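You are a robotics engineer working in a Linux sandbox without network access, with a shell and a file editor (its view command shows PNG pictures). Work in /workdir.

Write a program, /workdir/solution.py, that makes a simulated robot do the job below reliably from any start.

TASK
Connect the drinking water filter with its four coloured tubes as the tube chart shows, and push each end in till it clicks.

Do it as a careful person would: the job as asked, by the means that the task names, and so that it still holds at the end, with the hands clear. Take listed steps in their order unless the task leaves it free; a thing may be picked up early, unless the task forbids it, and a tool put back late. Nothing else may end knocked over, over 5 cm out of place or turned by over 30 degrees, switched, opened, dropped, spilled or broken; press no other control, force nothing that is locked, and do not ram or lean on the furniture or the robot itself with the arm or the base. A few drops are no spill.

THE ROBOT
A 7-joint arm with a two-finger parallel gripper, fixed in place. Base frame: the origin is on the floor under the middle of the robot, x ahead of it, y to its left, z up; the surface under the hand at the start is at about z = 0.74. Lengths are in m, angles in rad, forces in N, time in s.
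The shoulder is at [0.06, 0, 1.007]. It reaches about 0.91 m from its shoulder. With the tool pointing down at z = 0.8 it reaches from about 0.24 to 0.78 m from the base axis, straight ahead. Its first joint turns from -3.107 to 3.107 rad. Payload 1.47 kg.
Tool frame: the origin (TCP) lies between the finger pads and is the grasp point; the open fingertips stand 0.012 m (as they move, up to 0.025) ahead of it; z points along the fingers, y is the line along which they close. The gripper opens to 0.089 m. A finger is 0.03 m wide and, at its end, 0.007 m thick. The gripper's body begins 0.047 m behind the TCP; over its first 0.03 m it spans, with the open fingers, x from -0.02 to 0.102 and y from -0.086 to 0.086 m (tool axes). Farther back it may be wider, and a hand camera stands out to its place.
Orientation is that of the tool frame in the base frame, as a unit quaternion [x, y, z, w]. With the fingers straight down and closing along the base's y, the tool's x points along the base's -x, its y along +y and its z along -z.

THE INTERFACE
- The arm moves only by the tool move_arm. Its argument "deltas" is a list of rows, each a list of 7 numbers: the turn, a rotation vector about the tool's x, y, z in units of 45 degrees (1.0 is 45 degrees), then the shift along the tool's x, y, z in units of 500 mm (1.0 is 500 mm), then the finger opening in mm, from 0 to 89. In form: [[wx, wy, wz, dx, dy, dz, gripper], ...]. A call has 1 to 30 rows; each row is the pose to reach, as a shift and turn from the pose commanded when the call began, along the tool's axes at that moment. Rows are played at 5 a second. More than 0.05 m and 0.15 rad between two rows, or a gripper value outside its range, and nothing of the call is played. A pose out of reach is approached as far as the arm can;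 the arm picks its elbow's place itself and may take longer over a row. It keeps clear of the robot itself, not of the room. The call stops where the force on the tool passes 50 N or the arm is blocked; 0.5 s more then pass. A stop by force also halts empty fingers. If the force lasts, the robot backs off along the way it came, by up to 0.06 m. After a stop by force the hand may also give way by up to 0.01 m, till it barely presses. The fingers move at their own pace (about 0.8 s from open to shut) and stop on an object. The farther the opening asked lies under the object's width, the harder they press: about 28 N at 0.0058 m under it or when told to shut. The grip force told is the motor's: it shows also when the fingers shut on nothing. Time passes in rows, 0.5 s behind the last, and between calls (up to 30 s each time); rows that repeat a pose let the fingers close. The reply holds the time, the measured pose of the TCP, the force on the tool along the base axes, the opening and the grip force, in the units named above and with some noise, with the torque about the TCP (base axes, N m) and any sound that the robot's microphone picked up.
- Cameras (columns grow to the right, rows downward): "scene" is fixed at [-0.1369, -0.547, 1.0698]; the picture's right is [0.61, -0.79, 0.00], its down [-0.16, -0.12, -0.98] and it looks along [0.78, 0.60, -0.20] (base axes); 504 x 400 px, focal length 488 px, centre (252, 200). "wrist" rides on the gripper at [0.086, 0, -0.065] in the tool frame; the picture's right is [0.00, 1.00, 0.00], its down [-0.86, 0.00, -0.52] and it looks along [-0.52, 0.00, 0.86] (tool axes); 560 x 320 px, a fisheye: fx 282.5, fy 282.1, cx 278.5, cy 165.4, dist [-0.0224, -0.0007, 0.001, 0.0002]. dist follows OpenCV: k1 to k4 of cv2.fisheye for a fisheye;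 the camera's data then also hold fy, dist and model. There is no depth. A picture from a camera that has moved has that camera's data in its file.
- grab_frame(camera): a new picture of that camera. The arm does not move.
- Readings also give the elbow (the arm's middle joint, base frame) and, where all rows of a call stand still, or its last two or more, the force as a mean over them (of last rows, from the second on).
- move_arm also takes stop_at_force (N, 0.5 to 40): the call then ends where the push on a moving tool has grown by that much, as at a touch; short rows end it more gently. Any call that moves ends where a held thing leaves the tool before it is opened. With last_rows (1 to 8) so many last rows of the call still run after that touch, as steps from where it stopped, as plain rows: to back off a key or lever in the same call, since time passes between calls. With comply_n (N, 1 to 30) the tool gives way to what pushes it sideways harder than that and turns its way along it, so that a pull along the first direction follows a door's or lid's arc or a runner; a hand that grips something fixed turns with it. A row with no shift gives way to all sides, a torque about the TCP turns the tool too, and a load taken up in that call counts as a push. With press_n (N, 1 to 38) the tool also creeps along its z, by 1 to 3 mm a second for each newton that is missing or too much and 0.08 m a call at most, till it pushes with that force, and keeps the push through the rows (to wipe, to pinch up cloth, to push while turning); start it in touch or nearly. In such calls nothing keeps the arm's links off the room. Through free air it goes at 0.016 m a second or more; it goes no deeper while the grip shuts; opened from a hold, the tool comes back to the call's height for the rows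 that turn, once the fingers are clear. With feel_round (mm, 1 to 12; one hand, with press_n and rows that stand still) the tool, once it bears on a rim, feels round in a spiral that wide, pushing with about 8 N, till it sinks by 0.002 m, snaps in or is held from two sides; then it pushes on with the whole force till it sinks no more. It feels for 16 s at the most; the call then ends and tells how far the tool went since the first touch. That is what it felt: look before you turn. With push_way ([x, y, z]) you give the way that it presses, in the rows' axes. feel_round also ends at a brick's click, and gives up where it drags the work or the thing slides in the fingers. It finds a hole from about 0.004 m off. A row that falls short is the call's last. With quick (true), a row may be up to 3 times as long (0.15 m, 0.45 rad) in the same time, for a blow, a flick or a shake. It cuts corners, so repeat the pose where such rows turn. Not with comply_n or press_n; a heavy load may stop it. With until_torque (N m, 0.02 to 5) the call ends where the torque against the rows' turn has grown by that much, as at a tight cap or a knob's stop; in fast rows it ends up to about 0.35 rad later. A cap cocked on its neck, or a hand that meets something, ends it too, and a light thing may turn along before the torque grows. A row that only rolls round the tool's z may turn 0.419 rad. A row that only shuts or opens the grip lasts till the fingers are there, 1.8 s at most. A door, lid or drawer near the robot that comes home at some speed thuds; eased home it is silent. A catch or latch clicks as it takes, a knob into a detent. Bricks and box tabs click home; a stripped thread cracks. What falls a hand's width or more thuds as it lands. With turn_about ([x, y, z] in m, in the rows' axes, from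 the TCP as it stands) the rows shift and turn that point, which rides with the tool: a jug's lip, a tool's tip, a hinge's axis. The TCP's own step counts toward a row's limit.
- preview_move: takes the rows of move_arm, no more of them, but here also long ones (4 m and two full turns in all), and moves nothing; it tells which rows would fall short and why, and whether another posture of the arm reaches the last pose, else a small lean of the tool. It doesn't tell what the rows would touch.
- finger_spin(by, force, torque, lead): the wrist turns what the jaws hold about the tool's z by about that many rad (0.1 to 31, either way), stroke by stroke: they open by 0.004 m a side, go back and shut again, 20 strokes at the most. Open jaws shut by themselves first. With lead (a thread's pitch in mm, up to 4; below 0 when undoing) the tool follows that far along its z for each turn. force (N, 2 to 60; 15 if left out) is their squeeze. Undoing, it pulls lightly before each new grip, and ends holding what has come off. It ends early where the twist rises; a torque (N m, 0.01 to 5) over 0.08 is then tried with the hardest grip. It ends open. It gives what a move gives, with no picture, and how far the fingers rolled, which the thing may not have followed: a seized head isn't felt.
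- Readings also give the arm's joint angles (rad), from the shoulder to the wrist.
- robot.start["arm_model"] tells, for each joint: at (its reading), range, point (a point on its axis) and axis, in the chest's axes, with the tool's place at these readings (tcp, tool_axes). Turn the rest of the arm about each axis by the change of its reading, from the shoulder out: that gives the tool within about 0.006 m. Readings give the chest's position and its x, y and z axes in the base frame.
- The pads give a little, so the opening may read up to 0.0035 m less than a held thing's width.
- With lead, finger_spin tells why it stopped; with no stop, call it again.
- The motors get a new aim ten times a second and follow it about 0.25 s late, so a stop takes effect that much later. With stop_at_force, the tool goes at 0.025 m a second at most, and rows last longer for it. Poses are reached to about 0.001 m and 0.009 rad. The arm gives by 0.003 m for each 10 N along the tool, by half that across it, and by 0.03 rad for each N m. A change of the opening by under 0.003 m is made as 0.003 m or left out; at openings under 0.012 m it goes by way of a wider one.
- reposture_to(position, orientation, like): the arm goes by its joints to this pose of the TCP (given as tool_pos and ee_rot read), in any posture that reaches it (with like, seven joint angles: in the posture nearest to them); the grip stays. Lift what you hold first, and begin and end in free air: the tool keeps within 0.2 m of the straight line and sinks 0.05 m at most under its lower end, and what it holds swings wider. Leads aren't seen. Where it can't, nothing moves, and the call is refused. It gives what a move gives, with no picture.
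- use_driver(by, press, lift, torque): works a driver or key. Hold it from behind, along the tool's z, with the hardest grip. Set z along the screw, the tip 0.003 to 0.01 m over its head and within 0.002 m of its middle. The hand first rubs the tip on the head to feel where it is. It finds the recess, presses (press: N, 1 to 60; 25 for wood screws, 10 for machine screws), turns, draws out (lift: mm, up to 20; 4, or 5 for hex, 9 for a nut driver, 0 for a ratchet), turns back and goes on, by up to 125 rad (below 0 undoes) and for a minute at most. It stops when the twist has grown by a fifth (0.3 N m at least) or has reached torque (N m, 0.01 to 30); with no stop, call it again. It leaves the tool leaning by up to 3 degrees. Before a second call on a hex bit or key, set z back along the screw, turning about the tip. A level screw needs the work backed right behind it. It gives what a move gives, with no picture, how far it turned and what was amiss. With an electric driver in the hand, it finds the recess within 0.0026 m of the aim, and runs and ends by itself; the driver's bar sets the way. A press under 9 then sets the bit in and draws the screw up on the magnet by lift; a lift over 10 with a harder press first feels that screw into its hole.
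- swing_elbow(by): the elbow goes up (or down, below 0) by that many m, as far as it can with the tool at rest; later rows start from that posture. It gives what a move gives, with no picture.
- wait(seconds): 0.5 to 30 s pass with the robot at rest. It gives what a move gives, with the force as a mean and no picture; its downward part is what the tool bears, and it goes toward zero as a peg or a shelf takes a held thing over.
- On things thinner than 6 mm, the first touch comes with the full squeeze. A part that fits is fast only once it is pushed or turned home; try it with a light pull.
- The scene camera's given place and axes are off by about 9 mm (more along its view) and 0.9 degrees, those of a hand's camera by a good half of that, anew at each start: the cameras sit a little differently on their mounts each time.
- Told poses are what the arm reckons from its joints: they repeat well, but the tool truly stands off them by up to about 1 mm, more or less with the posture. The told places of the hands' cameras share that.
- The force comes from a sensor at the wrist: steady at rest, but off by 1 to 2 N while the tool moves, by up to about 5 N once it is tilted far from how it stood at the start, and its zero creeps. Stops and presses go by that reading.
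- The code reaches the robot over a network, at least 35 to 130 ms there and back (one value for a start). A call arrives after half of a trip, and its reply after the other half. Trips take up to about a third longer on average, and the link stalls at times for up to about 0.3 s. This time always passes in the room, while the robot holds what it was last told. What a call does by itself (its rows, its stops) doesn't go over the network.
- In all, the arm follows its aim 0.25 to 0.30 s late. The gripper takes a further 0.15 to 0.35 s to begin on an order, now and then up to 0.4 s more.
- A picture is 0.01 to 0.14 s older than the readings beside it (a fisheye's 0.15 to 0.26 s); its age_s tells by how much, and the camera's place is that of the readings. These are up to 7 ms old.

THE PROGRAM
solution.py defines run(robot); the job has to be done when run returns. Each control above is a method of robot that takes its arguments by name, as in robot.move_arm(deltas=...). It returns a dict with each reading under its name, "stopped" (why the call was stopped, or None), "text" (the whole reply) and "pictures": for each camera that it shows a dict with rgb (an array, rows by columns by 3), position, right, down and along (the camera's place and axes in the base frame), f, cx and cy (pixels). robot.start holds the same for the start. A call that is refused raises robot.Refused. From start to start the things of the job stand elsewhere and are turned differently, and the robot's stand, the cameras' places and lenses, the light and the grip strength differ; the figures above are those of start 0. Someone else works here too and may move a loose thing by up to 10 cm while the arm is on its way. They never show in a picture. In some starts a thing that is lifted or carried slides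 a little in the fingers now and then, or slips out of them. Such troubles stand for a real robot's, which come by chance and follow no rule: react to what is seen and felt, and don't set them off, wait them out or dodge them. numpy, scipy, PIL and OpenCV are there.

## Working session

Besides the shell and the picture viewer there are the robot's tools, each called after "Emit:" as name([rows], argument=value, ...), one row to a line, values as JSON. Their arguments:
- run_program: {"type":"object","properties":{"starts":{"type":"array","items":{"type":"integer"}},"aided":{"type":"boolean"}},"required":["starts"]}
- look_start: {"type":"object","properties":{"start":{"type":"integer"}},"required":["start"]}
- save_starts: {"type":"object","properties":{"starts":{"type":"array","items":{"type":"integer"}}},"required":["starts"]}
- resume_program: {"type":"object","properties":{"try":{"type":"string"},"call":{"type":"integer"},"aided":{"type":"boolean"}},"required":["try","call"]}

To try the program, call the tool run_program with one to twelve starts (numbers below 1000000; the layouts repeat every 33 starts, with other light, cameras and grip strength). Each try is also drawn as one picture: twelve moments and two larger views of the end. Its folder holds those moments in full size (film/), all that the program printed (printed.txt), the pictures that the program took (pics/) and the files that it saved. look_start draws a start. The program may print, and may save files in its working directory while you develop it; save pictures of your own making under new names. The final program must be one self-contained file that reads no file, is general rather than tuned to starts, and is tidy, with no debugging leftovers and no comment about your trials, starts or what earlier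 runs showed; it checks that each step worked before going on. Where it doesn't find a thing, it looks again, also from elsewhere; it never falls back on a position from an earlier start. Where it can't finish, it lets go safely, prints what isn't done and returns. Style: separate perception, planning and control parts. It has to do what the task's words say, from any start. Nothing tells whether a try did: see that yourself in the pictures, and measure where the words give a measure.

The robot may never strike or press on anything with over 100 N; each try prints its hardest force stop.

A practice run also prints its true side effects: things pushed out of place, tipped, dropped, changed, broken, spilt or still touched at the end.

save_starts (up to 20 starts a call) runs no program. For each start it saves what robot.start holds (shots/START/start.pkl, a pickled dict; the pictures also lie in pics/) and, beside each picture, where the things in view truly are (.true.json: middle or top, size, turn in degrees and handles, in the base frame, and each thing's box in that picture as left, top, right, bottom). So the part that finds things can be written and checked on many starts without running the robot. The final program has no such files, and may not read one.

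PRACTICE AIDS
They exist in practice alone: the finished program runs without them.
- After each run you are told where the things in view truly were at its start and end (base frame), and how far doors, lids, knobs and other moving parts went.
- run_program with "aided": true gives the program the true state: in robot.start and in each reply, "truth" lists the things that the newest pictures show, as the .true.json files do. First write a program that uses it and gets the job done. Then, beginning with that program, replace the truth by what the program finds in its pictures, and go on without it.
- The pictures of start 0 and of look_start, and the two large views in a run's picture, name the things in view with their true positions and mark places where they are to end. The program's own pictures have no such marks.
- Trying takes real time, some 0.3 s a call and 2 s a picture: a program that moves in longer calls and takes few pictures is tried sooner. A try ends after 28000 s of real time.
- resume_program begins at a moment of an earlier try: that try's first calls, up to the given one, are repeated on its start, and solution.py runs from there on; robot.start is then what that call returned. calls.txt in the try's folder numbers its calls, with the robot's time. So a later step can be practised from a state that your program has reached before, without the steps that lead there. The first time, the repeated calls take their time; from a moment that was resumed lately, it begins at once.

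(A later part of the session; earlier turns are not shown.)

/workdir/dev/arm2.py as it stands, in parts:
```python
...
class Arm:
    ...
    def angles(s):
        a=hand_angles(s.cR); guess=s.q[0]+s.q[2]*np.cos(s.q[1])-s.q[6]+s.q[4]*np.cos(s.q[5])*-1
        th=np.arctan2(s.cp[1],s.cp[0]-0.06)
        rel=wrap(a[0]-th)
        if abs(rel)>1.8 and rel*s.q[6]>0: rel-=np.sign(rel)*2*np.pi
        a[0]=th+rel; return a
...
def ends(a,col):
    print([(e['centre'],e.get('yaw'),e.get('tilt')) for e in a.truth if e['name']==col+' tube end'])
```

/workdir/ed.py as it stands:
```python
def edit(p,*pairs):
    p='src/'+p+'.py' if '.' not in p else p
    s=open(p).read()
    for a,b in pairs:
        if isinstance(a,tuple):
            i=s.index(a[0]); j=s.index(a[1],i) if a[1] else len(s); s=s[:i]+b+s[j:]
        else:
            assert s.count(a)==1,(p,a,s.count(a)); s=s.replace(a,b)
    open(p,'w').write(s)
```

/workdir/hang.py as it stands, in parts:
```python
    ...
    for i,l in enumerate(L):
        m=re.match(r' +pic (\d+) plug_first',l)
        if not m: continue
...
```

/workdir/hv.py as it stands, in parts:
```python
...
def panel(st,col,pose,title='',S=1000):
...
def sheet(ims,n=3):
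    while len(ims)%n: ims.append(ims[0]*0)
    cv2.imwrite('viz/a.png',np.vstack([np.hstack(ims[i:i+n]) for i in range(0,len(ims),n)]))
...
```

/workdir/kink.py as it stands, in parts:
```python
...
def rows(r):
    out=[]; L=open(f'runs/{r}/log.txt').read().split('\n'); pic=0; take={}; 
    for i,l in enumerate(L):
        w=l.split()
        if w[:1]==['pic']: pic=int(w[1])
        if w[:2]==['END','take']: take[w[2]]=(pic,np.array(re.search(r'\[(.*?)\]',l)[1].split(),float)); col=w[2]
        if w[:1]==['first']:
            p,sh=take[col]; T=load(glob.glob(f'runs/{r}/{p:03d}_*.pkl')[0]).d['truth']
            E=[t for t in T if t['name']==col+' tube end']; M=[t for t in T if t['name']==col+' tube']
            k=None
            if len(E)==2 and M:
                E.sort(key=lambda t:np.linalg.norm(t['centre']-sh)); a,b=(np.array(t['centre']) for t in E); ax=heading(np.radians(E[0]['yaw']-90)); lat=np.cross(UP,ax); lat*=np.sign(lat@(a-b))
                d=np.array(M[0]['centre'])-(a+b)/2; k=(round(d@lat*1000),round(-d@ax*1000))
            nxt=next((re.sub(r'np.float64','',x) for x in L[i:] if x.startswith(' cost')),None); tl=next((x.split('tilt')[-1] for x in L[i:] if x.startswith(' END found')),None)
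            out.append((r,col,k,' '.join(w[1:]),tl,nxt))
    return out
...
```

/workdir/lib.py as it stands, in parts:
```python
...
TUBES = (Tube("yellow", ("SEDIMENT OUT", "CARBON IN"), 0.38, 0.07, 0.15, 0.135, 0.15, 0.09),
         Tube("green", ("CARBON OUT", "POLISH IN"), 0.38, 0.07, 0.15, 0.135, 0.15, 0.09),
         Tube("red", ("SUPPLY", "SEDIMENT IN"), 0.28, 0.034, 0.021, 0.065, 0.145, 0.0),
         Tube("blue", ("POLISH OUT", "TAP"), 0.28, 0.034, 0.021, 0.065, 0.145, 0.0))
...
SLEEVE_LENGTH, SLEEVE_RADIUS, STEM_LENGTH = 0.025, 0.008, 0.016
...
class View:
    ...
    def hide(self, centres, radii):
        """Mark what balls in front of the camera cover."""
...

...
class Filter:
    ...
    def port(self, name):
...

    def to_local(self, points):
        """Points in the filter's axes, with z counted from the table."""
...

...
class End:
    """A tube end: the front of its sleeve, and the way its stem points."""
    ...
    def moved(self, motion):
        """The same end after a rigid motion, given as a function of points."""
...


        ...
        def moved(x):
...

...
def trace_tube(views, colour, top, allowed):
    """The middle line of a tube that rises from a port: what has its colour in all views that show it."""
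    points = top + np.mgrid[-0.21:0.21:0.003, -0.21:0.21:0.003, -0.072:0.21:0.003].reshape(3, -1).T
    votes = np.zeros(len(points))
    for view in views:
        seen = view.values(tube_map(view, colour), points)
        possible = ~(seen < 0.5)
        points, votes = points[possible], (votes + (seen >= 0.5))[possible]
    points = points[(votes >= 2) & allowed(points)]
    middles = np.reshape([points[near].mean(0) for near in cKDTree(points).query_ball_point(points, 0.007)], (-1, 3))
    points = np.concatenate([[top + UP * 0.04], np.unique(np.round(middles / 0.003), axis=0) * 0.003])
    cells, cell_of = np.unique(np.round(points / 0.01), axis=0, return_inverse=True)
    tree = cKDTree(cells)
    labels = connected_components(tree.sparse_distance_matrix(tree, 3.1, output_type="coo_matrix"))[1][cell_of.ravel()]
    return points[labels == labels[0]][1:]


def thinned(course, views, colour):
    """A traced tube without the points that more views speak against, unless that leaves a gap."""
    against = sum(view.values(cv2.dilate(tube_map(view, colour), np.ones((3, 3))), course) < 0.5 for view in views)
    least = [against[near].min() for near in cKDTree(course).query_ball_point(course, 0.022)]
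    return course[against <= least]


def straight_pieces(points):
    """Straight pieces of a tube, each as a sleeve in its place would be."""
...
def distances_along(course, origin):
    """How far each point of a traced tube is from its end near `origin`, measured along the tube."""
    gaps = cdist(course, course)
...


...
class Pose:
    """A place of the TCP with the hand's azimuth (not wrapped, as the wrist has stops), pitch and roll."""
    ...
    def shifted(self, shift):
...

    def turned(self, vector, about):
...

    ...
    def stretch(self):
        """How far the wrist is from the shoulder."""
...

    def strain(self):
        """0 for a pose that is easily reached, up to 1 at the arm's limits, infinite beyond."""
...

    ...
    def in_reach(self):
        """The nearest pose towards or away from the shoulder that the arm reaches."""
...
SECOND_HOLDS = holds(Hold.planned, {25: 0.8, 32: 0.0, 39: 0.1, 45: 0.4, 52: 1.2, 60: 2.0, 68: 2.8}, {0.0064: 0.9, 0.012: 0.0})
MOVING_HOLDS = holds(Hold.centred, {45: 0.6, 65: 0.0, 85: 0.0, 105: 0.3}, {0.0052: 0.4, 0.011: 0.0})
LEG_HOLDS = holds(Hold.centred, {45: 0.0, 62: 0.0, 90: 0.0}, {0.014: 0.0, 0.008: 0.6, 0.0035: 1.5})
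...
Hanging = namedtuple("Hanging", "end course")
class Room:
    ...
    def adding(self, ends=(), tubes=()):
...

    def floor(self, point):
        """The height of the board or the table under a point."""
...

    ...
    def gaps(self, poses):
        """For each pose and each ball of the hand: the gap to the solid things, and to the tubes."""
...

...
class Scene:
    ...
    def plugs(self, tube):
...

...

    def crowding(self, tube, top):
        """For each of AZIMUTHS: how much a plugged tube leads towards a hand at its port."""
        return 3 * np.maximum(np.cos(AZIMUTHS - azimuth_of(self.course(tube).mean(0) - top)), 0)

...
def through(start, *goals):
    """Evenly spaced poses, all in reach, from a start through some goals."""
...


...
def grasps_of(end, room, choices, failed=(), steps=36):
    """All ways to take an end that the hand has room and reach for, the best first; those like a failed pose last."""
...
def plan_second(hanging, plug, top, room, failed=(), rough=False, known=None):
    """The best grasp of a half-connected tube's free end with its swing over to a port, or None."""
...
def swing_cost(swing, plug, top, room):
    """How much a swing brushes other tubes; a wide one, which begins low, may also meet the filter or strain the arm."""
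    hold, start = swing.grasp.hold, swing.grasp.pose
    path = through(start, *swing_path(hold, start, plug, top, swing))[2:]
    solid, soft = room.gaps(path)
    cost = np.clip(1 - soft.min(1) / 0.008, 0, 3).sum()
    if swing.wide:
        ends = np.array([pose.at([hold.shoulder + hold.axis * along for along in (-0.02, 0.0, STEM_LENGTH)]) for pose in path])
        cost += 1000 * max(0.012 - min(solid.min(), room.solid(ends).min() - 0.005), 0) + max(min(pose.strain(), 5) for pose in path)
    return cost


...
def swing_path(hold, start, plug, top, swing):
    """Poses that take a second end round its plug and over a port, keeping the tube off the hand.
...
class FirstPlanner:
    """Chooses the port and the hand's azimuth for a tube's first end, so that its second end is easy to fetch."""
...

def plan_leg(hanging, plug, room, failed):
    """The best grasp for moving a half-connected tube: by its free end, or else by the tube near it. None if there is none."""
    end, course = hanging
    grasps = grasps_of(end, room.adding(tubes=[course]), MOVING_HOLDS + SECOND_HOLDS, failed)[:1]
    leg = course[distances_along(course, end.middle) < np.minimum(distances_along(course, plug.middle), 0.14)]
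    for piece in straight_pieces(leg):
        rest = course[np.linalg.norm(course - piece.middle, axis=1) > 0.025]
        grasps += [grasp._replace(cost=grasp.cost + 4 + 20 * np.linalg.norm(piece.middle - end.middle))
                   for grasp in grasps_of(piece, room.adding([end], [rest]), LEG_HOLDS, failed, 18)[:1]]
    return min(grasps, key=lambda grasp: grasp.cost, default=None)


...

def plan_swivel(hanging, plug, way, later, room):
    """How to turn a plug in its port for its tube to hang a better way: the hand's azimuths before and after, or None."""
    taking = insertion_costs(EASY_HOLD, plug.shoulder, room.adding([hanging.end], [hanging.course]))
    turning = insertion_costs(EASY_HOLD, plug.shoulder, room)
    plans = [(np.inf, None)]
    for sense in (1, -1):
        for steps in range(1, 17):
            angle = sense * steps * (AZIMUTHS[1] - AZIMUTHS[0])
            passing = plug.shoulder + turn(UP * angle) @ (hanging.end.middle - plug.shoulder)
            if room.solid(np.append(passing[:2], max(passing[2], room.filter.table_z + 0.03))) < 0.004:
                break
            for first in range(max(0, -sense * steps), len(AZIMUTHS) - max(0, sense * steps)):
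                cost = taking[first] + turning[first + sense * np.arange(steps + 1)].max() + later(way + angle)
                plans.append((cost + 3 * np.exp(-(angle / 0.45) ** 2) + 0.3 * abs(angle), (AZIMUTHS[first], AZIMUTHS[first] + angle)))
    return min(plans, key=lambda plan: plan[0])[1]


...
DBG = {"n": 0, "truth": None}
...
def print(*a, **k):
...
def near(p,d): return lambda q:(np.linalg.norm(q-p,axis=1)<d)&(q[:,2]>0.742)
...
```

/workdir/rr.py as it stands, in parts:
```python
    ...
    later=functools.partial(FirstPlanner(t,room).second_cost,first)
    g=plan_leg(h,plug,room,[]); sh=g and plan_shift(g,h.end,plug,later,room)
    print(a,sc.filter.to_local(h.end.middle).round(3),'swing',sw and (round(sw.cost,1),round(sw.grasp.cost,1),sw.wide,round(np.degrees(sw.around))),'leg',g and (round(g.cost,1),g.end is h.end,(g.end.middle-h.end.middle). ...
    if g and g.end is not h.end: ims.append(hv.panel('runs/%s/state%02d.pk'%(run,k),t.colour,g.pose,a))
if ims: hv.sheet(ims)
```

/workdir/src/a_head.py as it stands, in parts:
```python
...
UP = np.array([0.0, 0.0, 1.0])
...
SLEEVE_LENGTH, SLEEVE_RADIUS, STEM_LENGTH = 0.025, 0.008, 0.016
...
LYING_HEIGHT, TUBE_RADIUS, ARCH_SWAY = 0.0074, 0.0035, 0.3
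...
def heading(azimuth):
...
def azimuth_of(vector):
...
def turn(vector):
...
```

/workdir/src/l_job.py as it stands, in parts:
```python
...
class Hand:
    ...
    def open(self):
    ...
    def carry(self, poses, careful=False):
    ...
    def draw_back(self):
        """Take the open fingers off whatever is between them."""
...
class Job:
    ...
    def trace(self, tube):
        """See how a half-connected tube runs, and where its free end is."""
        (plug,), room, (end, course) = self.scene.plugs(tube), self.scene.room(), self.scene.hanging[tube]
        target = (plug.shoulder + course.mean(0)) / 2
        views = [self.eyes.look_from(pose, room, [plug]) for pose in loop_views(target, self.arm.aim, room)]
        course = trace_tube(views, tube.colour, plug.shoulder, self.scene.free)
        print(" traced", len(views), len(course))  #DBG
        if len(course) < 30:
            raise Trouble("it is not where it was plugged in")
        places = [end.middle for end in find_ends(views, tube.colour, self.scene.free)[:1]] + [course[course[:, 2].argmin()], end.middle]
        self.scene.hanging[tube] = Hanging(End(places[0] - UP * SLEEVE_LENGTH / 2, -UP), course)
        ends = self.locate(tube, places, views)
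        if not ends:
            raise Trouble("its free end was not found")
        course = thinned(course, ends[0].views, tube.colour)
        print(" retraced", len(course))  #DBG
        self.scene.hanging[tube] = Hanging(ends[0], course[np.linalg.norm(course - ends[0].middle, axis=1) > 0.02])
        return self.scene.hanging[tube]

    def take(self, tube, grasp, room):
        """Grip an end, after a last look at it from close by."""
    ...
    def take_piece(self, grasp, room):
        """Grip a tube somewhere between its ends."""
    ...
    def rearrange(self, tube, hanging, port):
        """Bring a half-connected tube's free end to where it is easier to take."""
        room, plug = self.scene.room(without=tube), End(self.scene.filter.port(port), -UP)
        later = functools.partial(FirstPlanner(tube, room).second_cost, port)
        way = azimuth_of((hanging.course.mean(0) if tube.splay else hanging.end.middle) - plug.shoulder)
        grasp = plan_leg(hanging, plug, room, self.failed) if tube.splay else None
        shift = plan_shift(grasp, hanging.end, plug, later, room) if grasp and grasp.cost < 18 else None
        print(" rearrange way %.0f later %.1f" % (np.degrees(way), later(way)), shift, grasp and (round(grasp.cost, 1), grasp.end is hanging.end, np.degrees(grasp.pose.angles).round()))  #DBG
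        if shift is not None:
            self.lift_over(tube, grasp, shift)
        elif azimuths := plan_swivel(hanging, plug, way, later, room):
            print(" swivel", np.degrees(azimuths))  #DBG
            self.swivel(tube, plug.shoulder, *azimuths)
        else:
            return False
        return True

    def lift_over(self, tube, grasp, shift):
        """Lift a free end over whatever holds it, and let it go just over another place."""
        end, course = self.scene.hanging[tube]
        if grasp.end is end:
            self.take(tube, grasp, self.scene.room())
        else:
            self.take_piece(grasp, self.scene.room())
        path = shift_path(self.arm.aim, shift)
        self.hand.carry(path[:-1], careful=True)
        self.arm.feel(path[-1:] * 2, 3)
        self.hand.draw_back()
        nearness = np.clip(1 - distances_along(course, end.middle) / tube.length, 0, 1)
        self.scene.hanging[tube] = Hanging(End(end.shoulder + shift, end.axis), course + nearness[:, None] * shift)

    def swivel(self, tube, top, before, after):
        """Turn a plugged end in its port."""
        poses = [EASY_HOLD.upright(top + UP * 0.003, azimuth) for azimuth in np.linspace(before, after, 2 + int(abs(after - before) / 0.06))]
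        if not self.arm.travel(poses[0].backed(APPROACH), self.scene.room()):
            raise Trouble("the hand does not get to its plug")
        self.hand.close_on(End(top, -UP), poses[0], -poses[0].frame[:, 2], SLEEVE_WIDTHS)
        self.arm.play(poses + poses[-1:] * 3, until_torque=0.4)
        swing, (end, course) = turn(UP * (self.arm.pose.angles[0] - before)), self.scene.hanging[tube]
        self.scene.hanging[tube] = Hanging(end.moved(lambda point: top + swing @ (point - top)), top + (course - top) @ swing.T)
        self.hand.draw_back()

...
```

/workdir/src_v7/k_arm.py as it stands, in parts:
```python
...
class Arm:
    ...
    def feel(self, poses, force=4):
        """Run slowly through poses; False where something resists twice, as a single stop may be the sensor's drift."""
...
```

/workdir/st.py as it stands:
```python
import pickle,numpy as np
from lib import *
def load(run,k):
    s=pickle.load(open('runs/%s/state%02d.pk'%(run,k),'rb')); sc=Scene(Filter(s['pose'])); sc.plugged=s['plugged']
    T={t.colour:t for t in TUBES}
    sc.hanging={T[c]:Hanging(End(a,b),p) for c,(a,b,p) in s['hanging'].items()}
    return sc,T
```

```bash
cd /workdir && python - <<'E'
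from ed import edit
edit('i_plan',(("def plan_leg(","def plan_swivel("),'''def leg_grasps(hanging, plug, room, failed):
    """Grasps for moving a half-connected tube: by its free end, or else by the tube near it."""
    end, course = hanging
    grasps = grasps_of(end, room.adding(tubes=[course]), MOVING_HOLDS + SECOND_HOLDS, failed)[:12]
    free_leg = distances_along(course, end.middle) < distances_along(course, plug.middle)
    for piece in straight_pieces(course[free_leg & (np.linalg.norm(course - end.middle, axis=1) < 0.11)]):
        rest = course[np.linalg.norm(course - piece.middle, axis=1) > 0.025]
        grasps += [grasp._replace(cost=grasp.cost + 4 + 25 * np.linalg.norm(piece.middle - end.middle))
                   for grasp in grasps_of(piece, room.adding([end], [rest]), LEG_HOLDS, failed, 18)[:6]]
    return grasps


def shift_path(start, plug, angle, shift):
    """Poses that lift what is held over the ports, take it round a plug and set it down `shift` farther."""
    poses = [start.turned(UP * angle * part, plug.shoulder).shifted(shift * [part, part, 0] + UP * 0.085) for part in (0.0, 0.5, 1.0)]
    return through(start, *[pose.in_reach() for pose in poses], poses[-1].shifted(UP * (shift[2] - 0.085)))


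def plan_shift(hanging, plug, later, room, failed):
    """How to set a free end on the open table where it is easy to fetch, as (grasp, angle round the plug, shift), or None."""
    end, moves = hanging.end, []
    offset = (end.middle - plug.shoulder) * [1, 1, 0]
    sink = room.filter.table_z + 0.004 - min(end.shoulder[2] + STEM_LENGTH * end.axis[2], end.middle[2] - LYING_HEIGHT)
    for radius, angle in itertools.product((0.11, 0.14, 0.17), np.radians(np.arange(-90, 91, 15))):
        way = azimuth_of(offset) + angle
        distance = np.linalg.norm(radius * heading(way) - offset)
        if distance > 0.03 and room.floor(plug.shoulder + (radius - 0.04) * heading(way)) == room.filter.table_z:
            moves.append((later(way) + 40 * distance, angle, (radius - np.linalg.norm(offset)) * heading(way) + UP * sink))
    options = [(grasp.cost + cost, grasp, angle, shift)
               for grasp in leg_grasps(hanging, plug, room, failed) for cost, angle, shift in moves]
    best_cost, best = 35.0, None
    for cost, grasp, angle, shift in sorted(options, key=lambda option: option[0])[:400]:
        if cost >= best_cost:
            break
        path = shift_path(grasp.pose, plug, angle, shift)
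        solid, soft = room.gaps(path[2:-1])
        cost += max(pose.strain() for pose in path) + 2 * np.clip(1 - soft.min() / 0.008, 0, 3)
        if solid.min() > 0.005 and cost < best_cost:
            best_cost, best = cost, (grasp, angle, shift)
    print(" shift", round(best_cost, 1), best and (round(best[0].cost, 1), (best[0].end.middle - end.middle).round(3), np.degrees(best[0].pose.angles).round(), round(np.degrees(best[1])), best[2].round(3)))  #DBG
    return best


'''))
edit('l_job',(("        grasp = plan_leg(","        elif azimuths :="),'''        print(" rearrange way %.0f later %.1f" % (np.degrees(way), later(way)))  #DBG
        if tube.splay and (move := plan_shift(hanging, plug, later, room, self.failed)):
            self.lift_over(tube, plug, *move)
'''),
(("    def lift_over(","    def swivel("),'''    def lift_over(self, tube, plug, grasp, angle, shift):
        """Lift a free end over whatever holds it, and let it go at another place."""
        end, course = self.scene.hanging[tube]
        if grasp.end is end:
            self.take(tube, grasp, self.scene.room())
        else:
            self.take_piece(grasp, self.scene.room())
        path = shift_path(self.arm.aim, plug, angle, shift - UP * 0.005)
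        self.hand.carry(path[:-1], careful=True)
        self.arm.feel(path[-1:] * 2, 3)
        self.hand.draw_back()
        self.scene.move_hanging(tube, angle, shift)

'''),
('''        swing, (end, course) = turn(UP * (self.arm.pose.angles[0] - before)), self.scene.hanging[tube]
        self.scene.hanging[tube] = Hanging(end.moved(lambda point: top + swing @ (point - top)), top + (course - top) @ swing.T)
''','''        self.scene.move_hanging(tube, self.arm.pose.angles[0] - before)
'''))
edit('h_room',("    def crowding(",'''    def move_hanging(self, tube, angle, shift=0.0):
        """Keep that a half-connected tube has been turned about its plug, and its free end shifted."""
        (plug,), (end, course) = self.plugs(tube), self.hanging[tube]

        def motion(points):
            nearness = np.clip(1 - np.linalg.norm(points - end.middle, axis=-1, keepdims=True) / 0.2, 0, 1)
            return plug.shoulder + (points - plug.shoulder) @ turn(UP * angle).T + nearness * shift

        self.hanging[tube] = Hanging(End(motion(end.shoulder), turn(UP * angle) @ end.axis), motion(course))

    def crowding('''))
s=open('rr.py').read()
i=s.index("    g=plan_leg"); j=s.index("    if g and")
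s=s[:i]+"""    print(a,sc.filter.to_local(h.end.middle).round(3),'swing',sw and (round(sw.cost,1),round(sw.grasp.cost,1),sw.wide,round(np.degrees(sw.around))),sw and [round(swing_cost(sw._replace(wide=w),plug,sc.filter.port(port),room),1) for w in (.19,.16,0)],end=' ')
    m=plan_shift(h,plug,later,room,[]); g=m and m[0]
"""+s[j:]
open('rr.py','w').write(s)
E
cat mklib.sh; sh mklib.sh; python rr.py 024_start25,6,g 024_start25,8,g 024_start25,20,g 024_start7,6,g 024_start7,8,g 024_start20,6,g 024_start20,8,g 024_start20,10,g 024_start20,11,g 024_start20,13,g 024_start28,3,y 024_start16,6,g 024_start27,6,g 023_start22,3,y 2>&1 | sed 's/np.float64//g;s/array//g'
```

```text
cat src/a_head.py src/b_view.py src/c_filter.py src/d_colour.py src/e_ends.py src/g_geom.py src/h_room.py src/i_plan.py dev/dbg.py > lib.py
cat >> lib.py <<'F'
def load(f):
    d=pickle.load(open(f,'rb')); v=View(d['pic'],d['mount'],d['cast']); b=hand_balls(d['w'])[:28]; v.hide(d['p']+b[:,:3]@d['R'].T,b[:,3]); DBG['truth']=d['truth']; v.d=d; return v
def near(p,d): return lambda q:(np.linalg.norm(q-p,axis=1)<d)&(q[:,2]>0.742)
def overlay(views,ends,col,out='viz/a.png',half=40,k=4):
    rows=[]
    for e in ends:
        row=[]
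        for v in views:
            c=v.project(e.middle).astype(int); uv=(np.mgrid[0:2*half*k,0:2*half*k].transpose(2,1,0)+0.5)/k-0.5-half+c
            im=cv2.remap(v.rgb[...,::-1].copy(),*uv.astype(np.float32).transpose(2,0,1),cv2.INTER_CUBIC); im=(255*(im/255.)**0.7).astype(np.uint8)
            sh=cv2.remap(v.share(col),*uv.astype(np.float32).transpose(2,0,1),cv2.INTER_LINEAR)
            m=draw_end(e,v.place,v.ray(uv.reshape(-1,2)),1e-5)[0].reshape(uv.shape[:2])
            for mm,cc in((sh,(255,0,255)),(m,(255,255,0))): cv2.drawContours(im,cv2.findContours((mm>0.5).astype(np.uint8),cv2.RETR_LIST,cv2.CHAIN_APPROX_NONE)[0],-1,cc,1)
            row.append(im)
        rows.append(np.hstack(row))
    cv2.imwrite(out,np.vstack(rows))
F
024_start25,6,g [-0.129  0.088  0.011] swing None None  shift 35.0 None
024_start25,8,g [-0.12   0.057  0.008] swing None None  shift 35.0 None
024_start25,20,g [-0.124  0.014  0.007] swing None None  shift 12.0 ((7.9), ([-0.015,  0.049,  0.003]), ([-69.,  -2.,  -0.]), -30, ([0.011, 0.006, 0.004]))
024_start7,6,g [-0.021  0.137  0.038] swing None None  shift 26.6 ((6.8), ([-0.01 , -0.   ,  0.038]), ([146., -37.,  28.]), 45, ([ 0.064,  0.098, -0.01 ]))
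024_start7,8,g [-0.023  0.134  0.039] swing None None  shift 25.7 ((6.8), ([-0.025,  0.027,  0.073]), ([ 16.,  49., -40.]), 45, ([ 0.07 ,  0.098, -0.01 ]))
024_start20,6,g [-0.148  0.13   0.018] swing ((9.3), (5.4), 0.0, 110) [(5.0), (5.0), (0.0)]  shift 7.0 ((2.1), ([0., 0., 0.]), ([-148.,   -9.,  -17.]), 15, ([-0.033, -0.008,  0.002]))
024_start20,8,g [-0.116  0.092  0.022] swing ((15.3), (10.5), 0.19, 69) [(0.9), (0.9), (0.4)]  shift 12.2 ((6.8), ([-0.014, -0.018,  0.076]), ([146.,  30.,   0.]), -30, ([-0.055, -0.008,  0.004]))
024_start20,10,g [-0.103  0.065  0.039] swing None None  shift 12.6 ((6.4), ([-0.016, -0.025,  0.053]), ([-28., -15.,  10.]), -45, ([-0.04 , -0.014, -0.012]))
024_start20,11,g [-0.115  0.084  0.038] swing ((14.6), (7.6), 0.0, 62) [(6.5), (5.7), (0.9)]  shift 11.3 ((5.7), ([-0.021, -0.016,  0.034]), ([-27., -25.,  30.]), -15, ([-0.044, -0.026, -0.012]))
024_start20,13,g [-0.109  0.098  0.035] swing None None  shift 11.6 ((5.9), ([-0.042, -0.016,  0.056]), ([123.,  38.,   0.]), -30, ([-0.064, -0.009, -0.012]))
024_start28,3,y [0.021 0.231 0.012] swing ((16.5), (12.7), 0.0, -153) [(27.5), (21.2), (0.0)]  shift 10.4 ((6.7), ([-0.032,  0.058,  0.083]), ([91.,  7.,  0.]), 0, ([0.009, 0.031, 0.002]))
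024_start16,6,g [-0.13   0.107  0.017] swing ((11.0), (9.6), 0.19, 89) [(0.6), (0.5), (0.0)]  shift 9.0 ((4.7), ([0., 0., 0.]), ([172.,  -6.,  46.]), 0, ([-0.047, -0.014,  0.003]))
024_start27,6,g [-0.115  0.089  0.029] swing ((11.6), (8.7), 0.0, 66) [(5.0), (5.0), (0.0)]  shift 10.1 ((5.6), ([-0.013,  0.007,  0.03 ]), ([ -3.,   4., -18.]), -15, ([-0.05 , -0.019,  0.003]))
023_start22,3,y [0.033 0.222 0.019] swing ((11.0), (7.3), 0.0, -145) [(36.8), (36.5), (0.0)]  shift 5.6 ((1.6), ([0., 0., 0.]), ([ 79., -35., -19.]), 0, ([0.014, 0.035, 0.003]))
```

```bash
cd /workdir && python - <<'E' 2>&1 | sed 's/np.float64//g;s/array//g'
from st import *
import hv
sc,T=load('024_start20',6); t=T['green']; h=sc.hanging[t]; room=sc.room(without=t); (plug,)=sc.plugs(t); top=sc.filter.port('CARBON OUT')
sw=plan_second(h,plug,top,room)
for w in (.19,.16):
    p=through(sw.grasp.pose,*swing_path(sw.grasp.hold,sw.grasp.pose,plug,top,sw._replace(wide=w)))
    print(np.array([q.stretch() for q in p]).round(3))
ims=[]
for k in (6,8):
    sc,T=load('024_start25',k); h=sc.hanging[t]; room=sc.room(without=t); (plug,)=sc.plugs(t); end,course=h
    fl=distances_along(course,end.middle)<distances_along(course,plug.middle); near=np.linalg.norm(course-end.middle,axis=1)<0.11
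    print(len(course),fl.sum(),near.sum(),len(straight_pieces(course[fl&near])),len(straight_pieces(course[near])),len(leg_grasps(h,plug,room,[])))
    ims.append(hv.panel('runs/024_start25/state%02d.pk'%k,'green',Pose(plug.shoulder,[np.pi/2,0]),'',800))
hv.sheet(ims,2)
E
```

```text
[0.302 0.268 0.234 0.2   0.189 0.178 0.169 0.16  0.16  0.16  0.16  0.16  0.16  0.16  0.16  0.16  0.162 0.166 0.172 0.179 0.205 0.232 0.286 0.339 0.358 0.376 0.393 0.41  0.427 0.442 0.457 0.472 0.485
 0.498 0.51  0.506 0.502 0.499 0.497 0.495 0.495 0.495]
[0.302 0.265 0.23  0.218 0.207 0.197 0.187 0.18  0.175 0.17  0.167 0.167 0.168 0.171 0.175 0.181 0.188 0.196 0.205 0.22  0.235 0.251 0.306 0.331 0.355 0.378 0.399 0.419 0.435 0.45  0.464 0.479 0.493
 0.508 0.504 0.5   0.498 0.496 0.495 0.494 0.495]
173 154 12 0 0 0
135 63 19 0 0 0
```

View /workdir/viz/a.png

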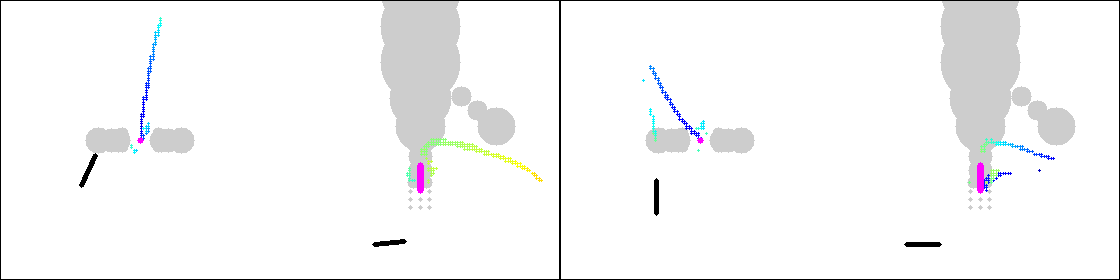

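```bash
cd /workdir && cat tr.py && python - <<'E'
from ed import edit
edit('i_plan',("max(min(pose.strain(), 5) for pose in path)","min(max(pose.strain() for pose in path), 1)"))
edit('e_ends',('''    """The middle line of a tube that rises from a port: what has its colour in all views that show it."""''','''    """The middle lines of what has a tube's colour in all views that show it, round a port."""'''),
(("    points = np.concatenate([[top + UP * 0.04], np.unique(","def thinned("),'''    return np.unique(np.round(middles / 0.003), axis=0) * 0.003


def joined(points, ends):
    """Those of some points that hang together with the backs of some ends."""
    points = np.concatenate([[end.shoulder - 0.04 * end.axis for end in ends], points])
    cells, cell_of = np.unique(np.round(points / 0.01), axis=0, return_inverse=True)
    tree = cKDTree(cells)
    labels = connected_components(tree.sparse_distance_matrix(tree, 3.1, output_type="coo_matrix"))[1][cell_of.ravel()]
    return points[np.isin(labels, labels[:len(ends)])][len(ends):]


'''))
edit('l_job',('''        course = trace_tube(views, tube.colour, plug.shoulder, self.scene.free)
''','''        points = trace_tube(views, tube.colour, plug.shoulder, self.scene.free)
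        course = joined(points, [plug])
'''),("thinned(course, ends[0].views, tube.colour)","thinned(joined(points, [plug, ends[0]]), ends[0].views, tube.colour)"))
E
sh mklib.sh; cat > tr2.py <<'E'
from st import *
import lib,hv,glob,re,sys
ims=[]
for a in sys.argv[1:]:
    run,k,c=a.split(','); k=int(k)
    sc,T=load(run,k); t=[t for t in TUBES if t.colour[0]==c][0]; end=sc.hanging[t].end; (plug,)=sc.plugs(t); room=sc.room(without=t)
    txt=open('runs/%s/log.txt'%run).read(); txt=txt[:txt.index(' STATE %d '%k)]; n=int(re.findall(r'pic (\d+) trace',txt)[-1]); last=int(re.findall(r'pic (\d+) ',txt)[-1])
    V=[lib.load(glob.glob('runs/%s/%03d_*.pkl'%(run,i))[0]) for i in range(n-2,last+1)]
    for v in V: v.hide([plug.middle],[SLEEVE_RADIUS])
    P=trace_tube(V[:3],t.colour,plug.shoulder,sc.free); J=joined(P,[plug,end]); C=thinned(J,V[-2:],t.colour); C=C[np.linalg.norm(C-end.middle,axis=1)>0.02]
    print(a,len(P),len(J),len(C),end=' '); first=[p for p in t.ports if p in sc.plugged][0]
    m=plan_shift(Hanging(end,C),plug,functools.partial(FirstPlanner(t,room).second_cost,first),room,[])
    for pts in (P,C):
        s=pickle.load(open('runs/%s/state%02d.pk'%(run,k),'rb')); s['hanging'][t.colour]=(end.shoulder,end.axis,pts); pickle.dump(s,open('/tmp/s.pk','wb'))
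        ims.append(hv.panel('/tmp/s.pk',t.colour,Pose(plug.shoulder,[np.pi/2,0]),a,700))
hv.sheet(ims,2)
E
sed -i 's/^from lib import \*$/from lib import */' st.py; python tr2.py 024_start25,6,g 024_start25,8,g 024_start25,12,g 2>&1 | sed 's/np.float64//g;s/array//g'
```

```text
from sv import *
import re
def traces(r):
    """(state, far pics, close pics) of each finished trace"""
    far,close,out,col=[],[],[],None
    for l in open(f'runs/{r}/log.txt'):
        w=l.split()
        if w[:1]==['pic']:
            if w[2]=='trace':
                if close or len(far)==3: far,close=[],[]
                far.append(int(w[1]))
            elif w[2]=='locate' and far: close.append(int(w[1]))
            else: far,close=[],[]
        if w[:1]==['END']: col=w[2]
        if w[:1]==['STATE'] and far and close: out.append((int(w[1]),col,far,close)); far,close=[],[]
    return out
def redo(r,st,col,far,close):
    L=lambda ns:[load(f) for n in ns for f in glob.glob(f'runs/{r}/{n:03d}_*.pkl')]
    F,C=L(far),L(close); sc=scene_of(r,st); t=next(t for t in TUBES if t.colour==col); plug=sc.plugs(t)[0]; e=sc.hanging[t].end
    for v in F+C: v.hide(np.array([plug.middle]),[SLEEVE_RADIUS])
    c0=trace_tube(F,col,plug.shoulder,sc.free); c=thinned(c0,C,col); sc.hanging[t]=Hanging(e,c[np.linalg.norm(c-e.middle,axis=1)>0.02])
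    return sc,t,len(c0)
if __name__=='__main__':
    ims=[]
    for a in sys.argv[1:]:
        r,*ks=a.split(','); T=traces(r)
        for k in map(int,ks) if ks else range(len(T)):
            sc,t,n0=redo(r,*T[k]); port=next(p for p in t.ports if p not in sc.plugged)
            p=plan_second(sc.hanging[t],sc.plugs(t)[0],sc.filter.port(port),sc.room(without=t))
            print(r,k,T[k][:2],n0,len(sc.hanging[t].course),p and '%.1f g%.1f lean %.0f %s'%(p.cost,p.grasp.cost,np.degrees(p.grasp.hold.lean),np.degrees(p.grasp.pose.angles).round()))
            ims.append(draw(sc,t,p and p.grasp.pose,K=1000))
    cv2.imwrite('viz/a.png',np.hstack(ims))
024_start25,6,g 899 710 342  shift 12.2 ((8.9), ([0.025, 0.061, 0.008]), ([-120.,   13.,   20.]), 0, ([-0.037, -0.019,  0.001]))
024_start25,8,g 524 474 345  shift 18.3 ((14.5), ([-0.006,  0.085,  0.003]), ([-94.,  22.,  22.]), -30, ([-0.025, -0.009,  0.003]))
024_start25,12,g 516 363 322  shift 12.3 ((8.3), ([-0.015,  0.055,  0.003]), ([-79.,  21.,  21.]), -30, ([-0.008, -0.004,  0.003]))
```

View /workdir/viz/a.png

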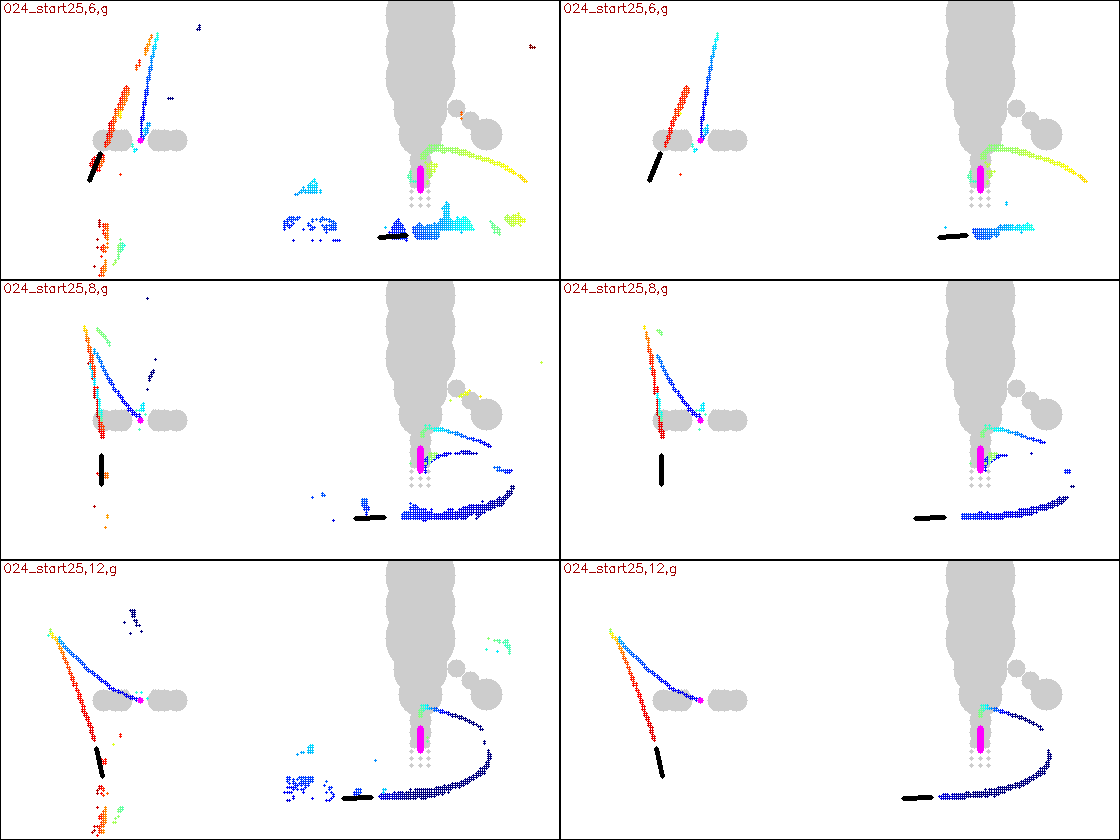

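```bash
cd /workdir && ls && wc -l src/* && cat build.sh final.sh && cat dev/dbg.py
```

```text
bench.py
build.sh
cl.py
clicks.py
dev
ed.py
final.sh
hang.pk
hang.py
hg.py
hs.py
hv.py
ins.py
kin.py
kink.py
kink2.py
land.py
lf.py
lg.py
lib.py
m1.txt
mklib.sh
mock.py
mom.py
mont.py
ov.py
pics
pk.py
pn.py
pp.py
pu.py
pu2.py
reg.py
rod.py
rod2.py
rr.py
runs
shapes.pk
shots
solution.py
src
src_v2
src_v3
src_v4
src_v5
src_v6
src_v7
st.py
start0
summ.py
sv.py
sw.py
t1.py
t10.py
t11.py
t12.py
t13.py
t14.py
t15.py
t16.py
t17.py
t18.py
t19.py
t2.py
t20.py
t21.py
t23.py
t24.py
t25.py
t26.py
t3.py
t30.py
t4.py
t5.py
t6.py
t7.py
t8.py
t9.py
tch.py
tr.py
tr2.py
viz
yaw.py
    99 src/a_head.py
    88 src/b_view.py
   131 src/c_filter.py
    24 src/d_colour.py
   273 src/e_ends.py
   140 src/g_geom.py
   148 src/h_room.py
   451 src/i_plan.py
   122 src/k_arm.py
   522 src/l_job.py
  1998 total
#!/bin/sh
# build.sh [extra.py] : development build
cat src/[a-k]_*.py dev/dbg.py src/l_job.py $1 > solution.py
#!/bin/sh
# final.sh : the build without development aids
python - <<'F'
import glob,re
text=''
for f in sorted(glob.glob('src/[a-l]_*.py')):
    text+=''.join(l for l in open(f) if '#DBG' not in l)+'\n\n'
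text=re.sub(r'\n{4,}','\n\n\n',text)
text=re.sub(r'\n\n\n(    )',r'\n\n\1',text).strip()+'\n'
open('solution.py','w').write(text)
F
python -m pyflakes solution.py 2>/dev/null; python -c "import ast;ast.parse(open('solution.py').read())"; wc solution.py
import pickle, sys
np.set_printoptions(suppress=True, precision=4, linewidth=200)
CAP = 1300
class Cap(Exception): pass
DBG = {"n": 0, "truth": None}
import builtins, os
_log = None if sys.argv[0].endswith('.py') and os.path.exists('mklib.sh') or sys.argv[0] in ('-', '-c') and os.path.exists('mklib.sh') else open('log.txt', 'w', buffering=1)
def print(*a, **k):
    builtins.print(*a, **k, file=_log)
    if _log and a and isinstance(a[0], str) and a[0].startswith(('Not done', 'All eight', 'Stopping')): builtins.print(*a)
def dbg_move(s, goal):
    r = s.reply
    if r['t'] > CAP: raise Cap()
    extra = [l for l in r['text'].split('\n') if l.split(':')[0] not in ('t','mean force','tool_pos','ee_rot','contact_force','ft_torque','gripper_width','grip_force','joint angles','elbow','chest position','chest axes',"joints allow a turn about the tool's z of")]
    print('   t=%.1f' % r['t'], s.pose.position.round(4), np.degrees(s.pose.angles).round().astype(int), 'err', ((s.pose.position - goal.position) * 1000).round(1), 'F', r['contact_force'], 'T', r['ft_torque'], 'w', r['gripper_width'], 'q', np.round(r['joint angles'], 1), 'el %.2f' % r['elbow'][2], *extra)
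def dbg_state(job):
    DBG['states'] = DBG.get('states', 0) + 1
    sc = job.scene
    print(' STATE', DBG['states'], 'call', DBG.get('calls'))
    pickle.dump(dict(mount=job.eyes.mount, cast=job.eyes.cast, pose=sc.filter.pose, plugged=sc.plugged, places={t.colour: p for t, p in sc.places.items()}, hanging={t.colour: (e.shoulder, e.axis, c) for t, (e, c) in sc.hanging.items()}, az=job.arm.aim.angles[0]), open('state%02d.pk' % DBG['states'], 'wb'))
def dbg_pic(arm, reply, mount, cast, name=None, cam='wrist'):
    f = sys._getframe(2)
    while f.f_code.co_name in ('look_from', '<listcomp>'): f = f.f_back
    name = name or f.f_code.co_name
    print('   pic', DBG['n'] + 1, name, *[l for l in reply['text'].split('\n') if 'heard' in l]); DBG['n'] += 1; DBG['truth'] = reply.get('truth')
    pickle.dump({'pic': dict(reply['pictures'][cam]), 'p': arm.pose.position, 'R': arm.pose.frame, 'truth': reply.get('truth'), 'w': arm.width, 'mount': mount, 'cast': cast}, open('%03d_%s_%s.pkl' % (DBG['n'], name, cam), 'wb'))
def dbg_end(e, col, tag=''):
    T = [t for t in DBG['truth'] or [] if t['name'] == col + ' tube end']
    c = e.shoulder - 0.0054 * e.axis
    s = ''
    if T:
        t = min(T, key=lambda t: np.linalg.norm(t['centre'] - c)); s = 'err %s true yaw %s tilt %s' % (np.round((c - t['centre']) * 1000, 1), t.get('yaw'), t.get('tilt'))
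    print(' END', tag, col, 'm%.2f' % e.match, e.shoulder.round(4), 'az+90 %.0f' % np.degrees(wrap(np.arctan2(e.axis[1], e.axis[0]) + np.pi / 2)), 'tilt %.1f' % np.degrees(np.arccos(-e.axis[2])), s)
```

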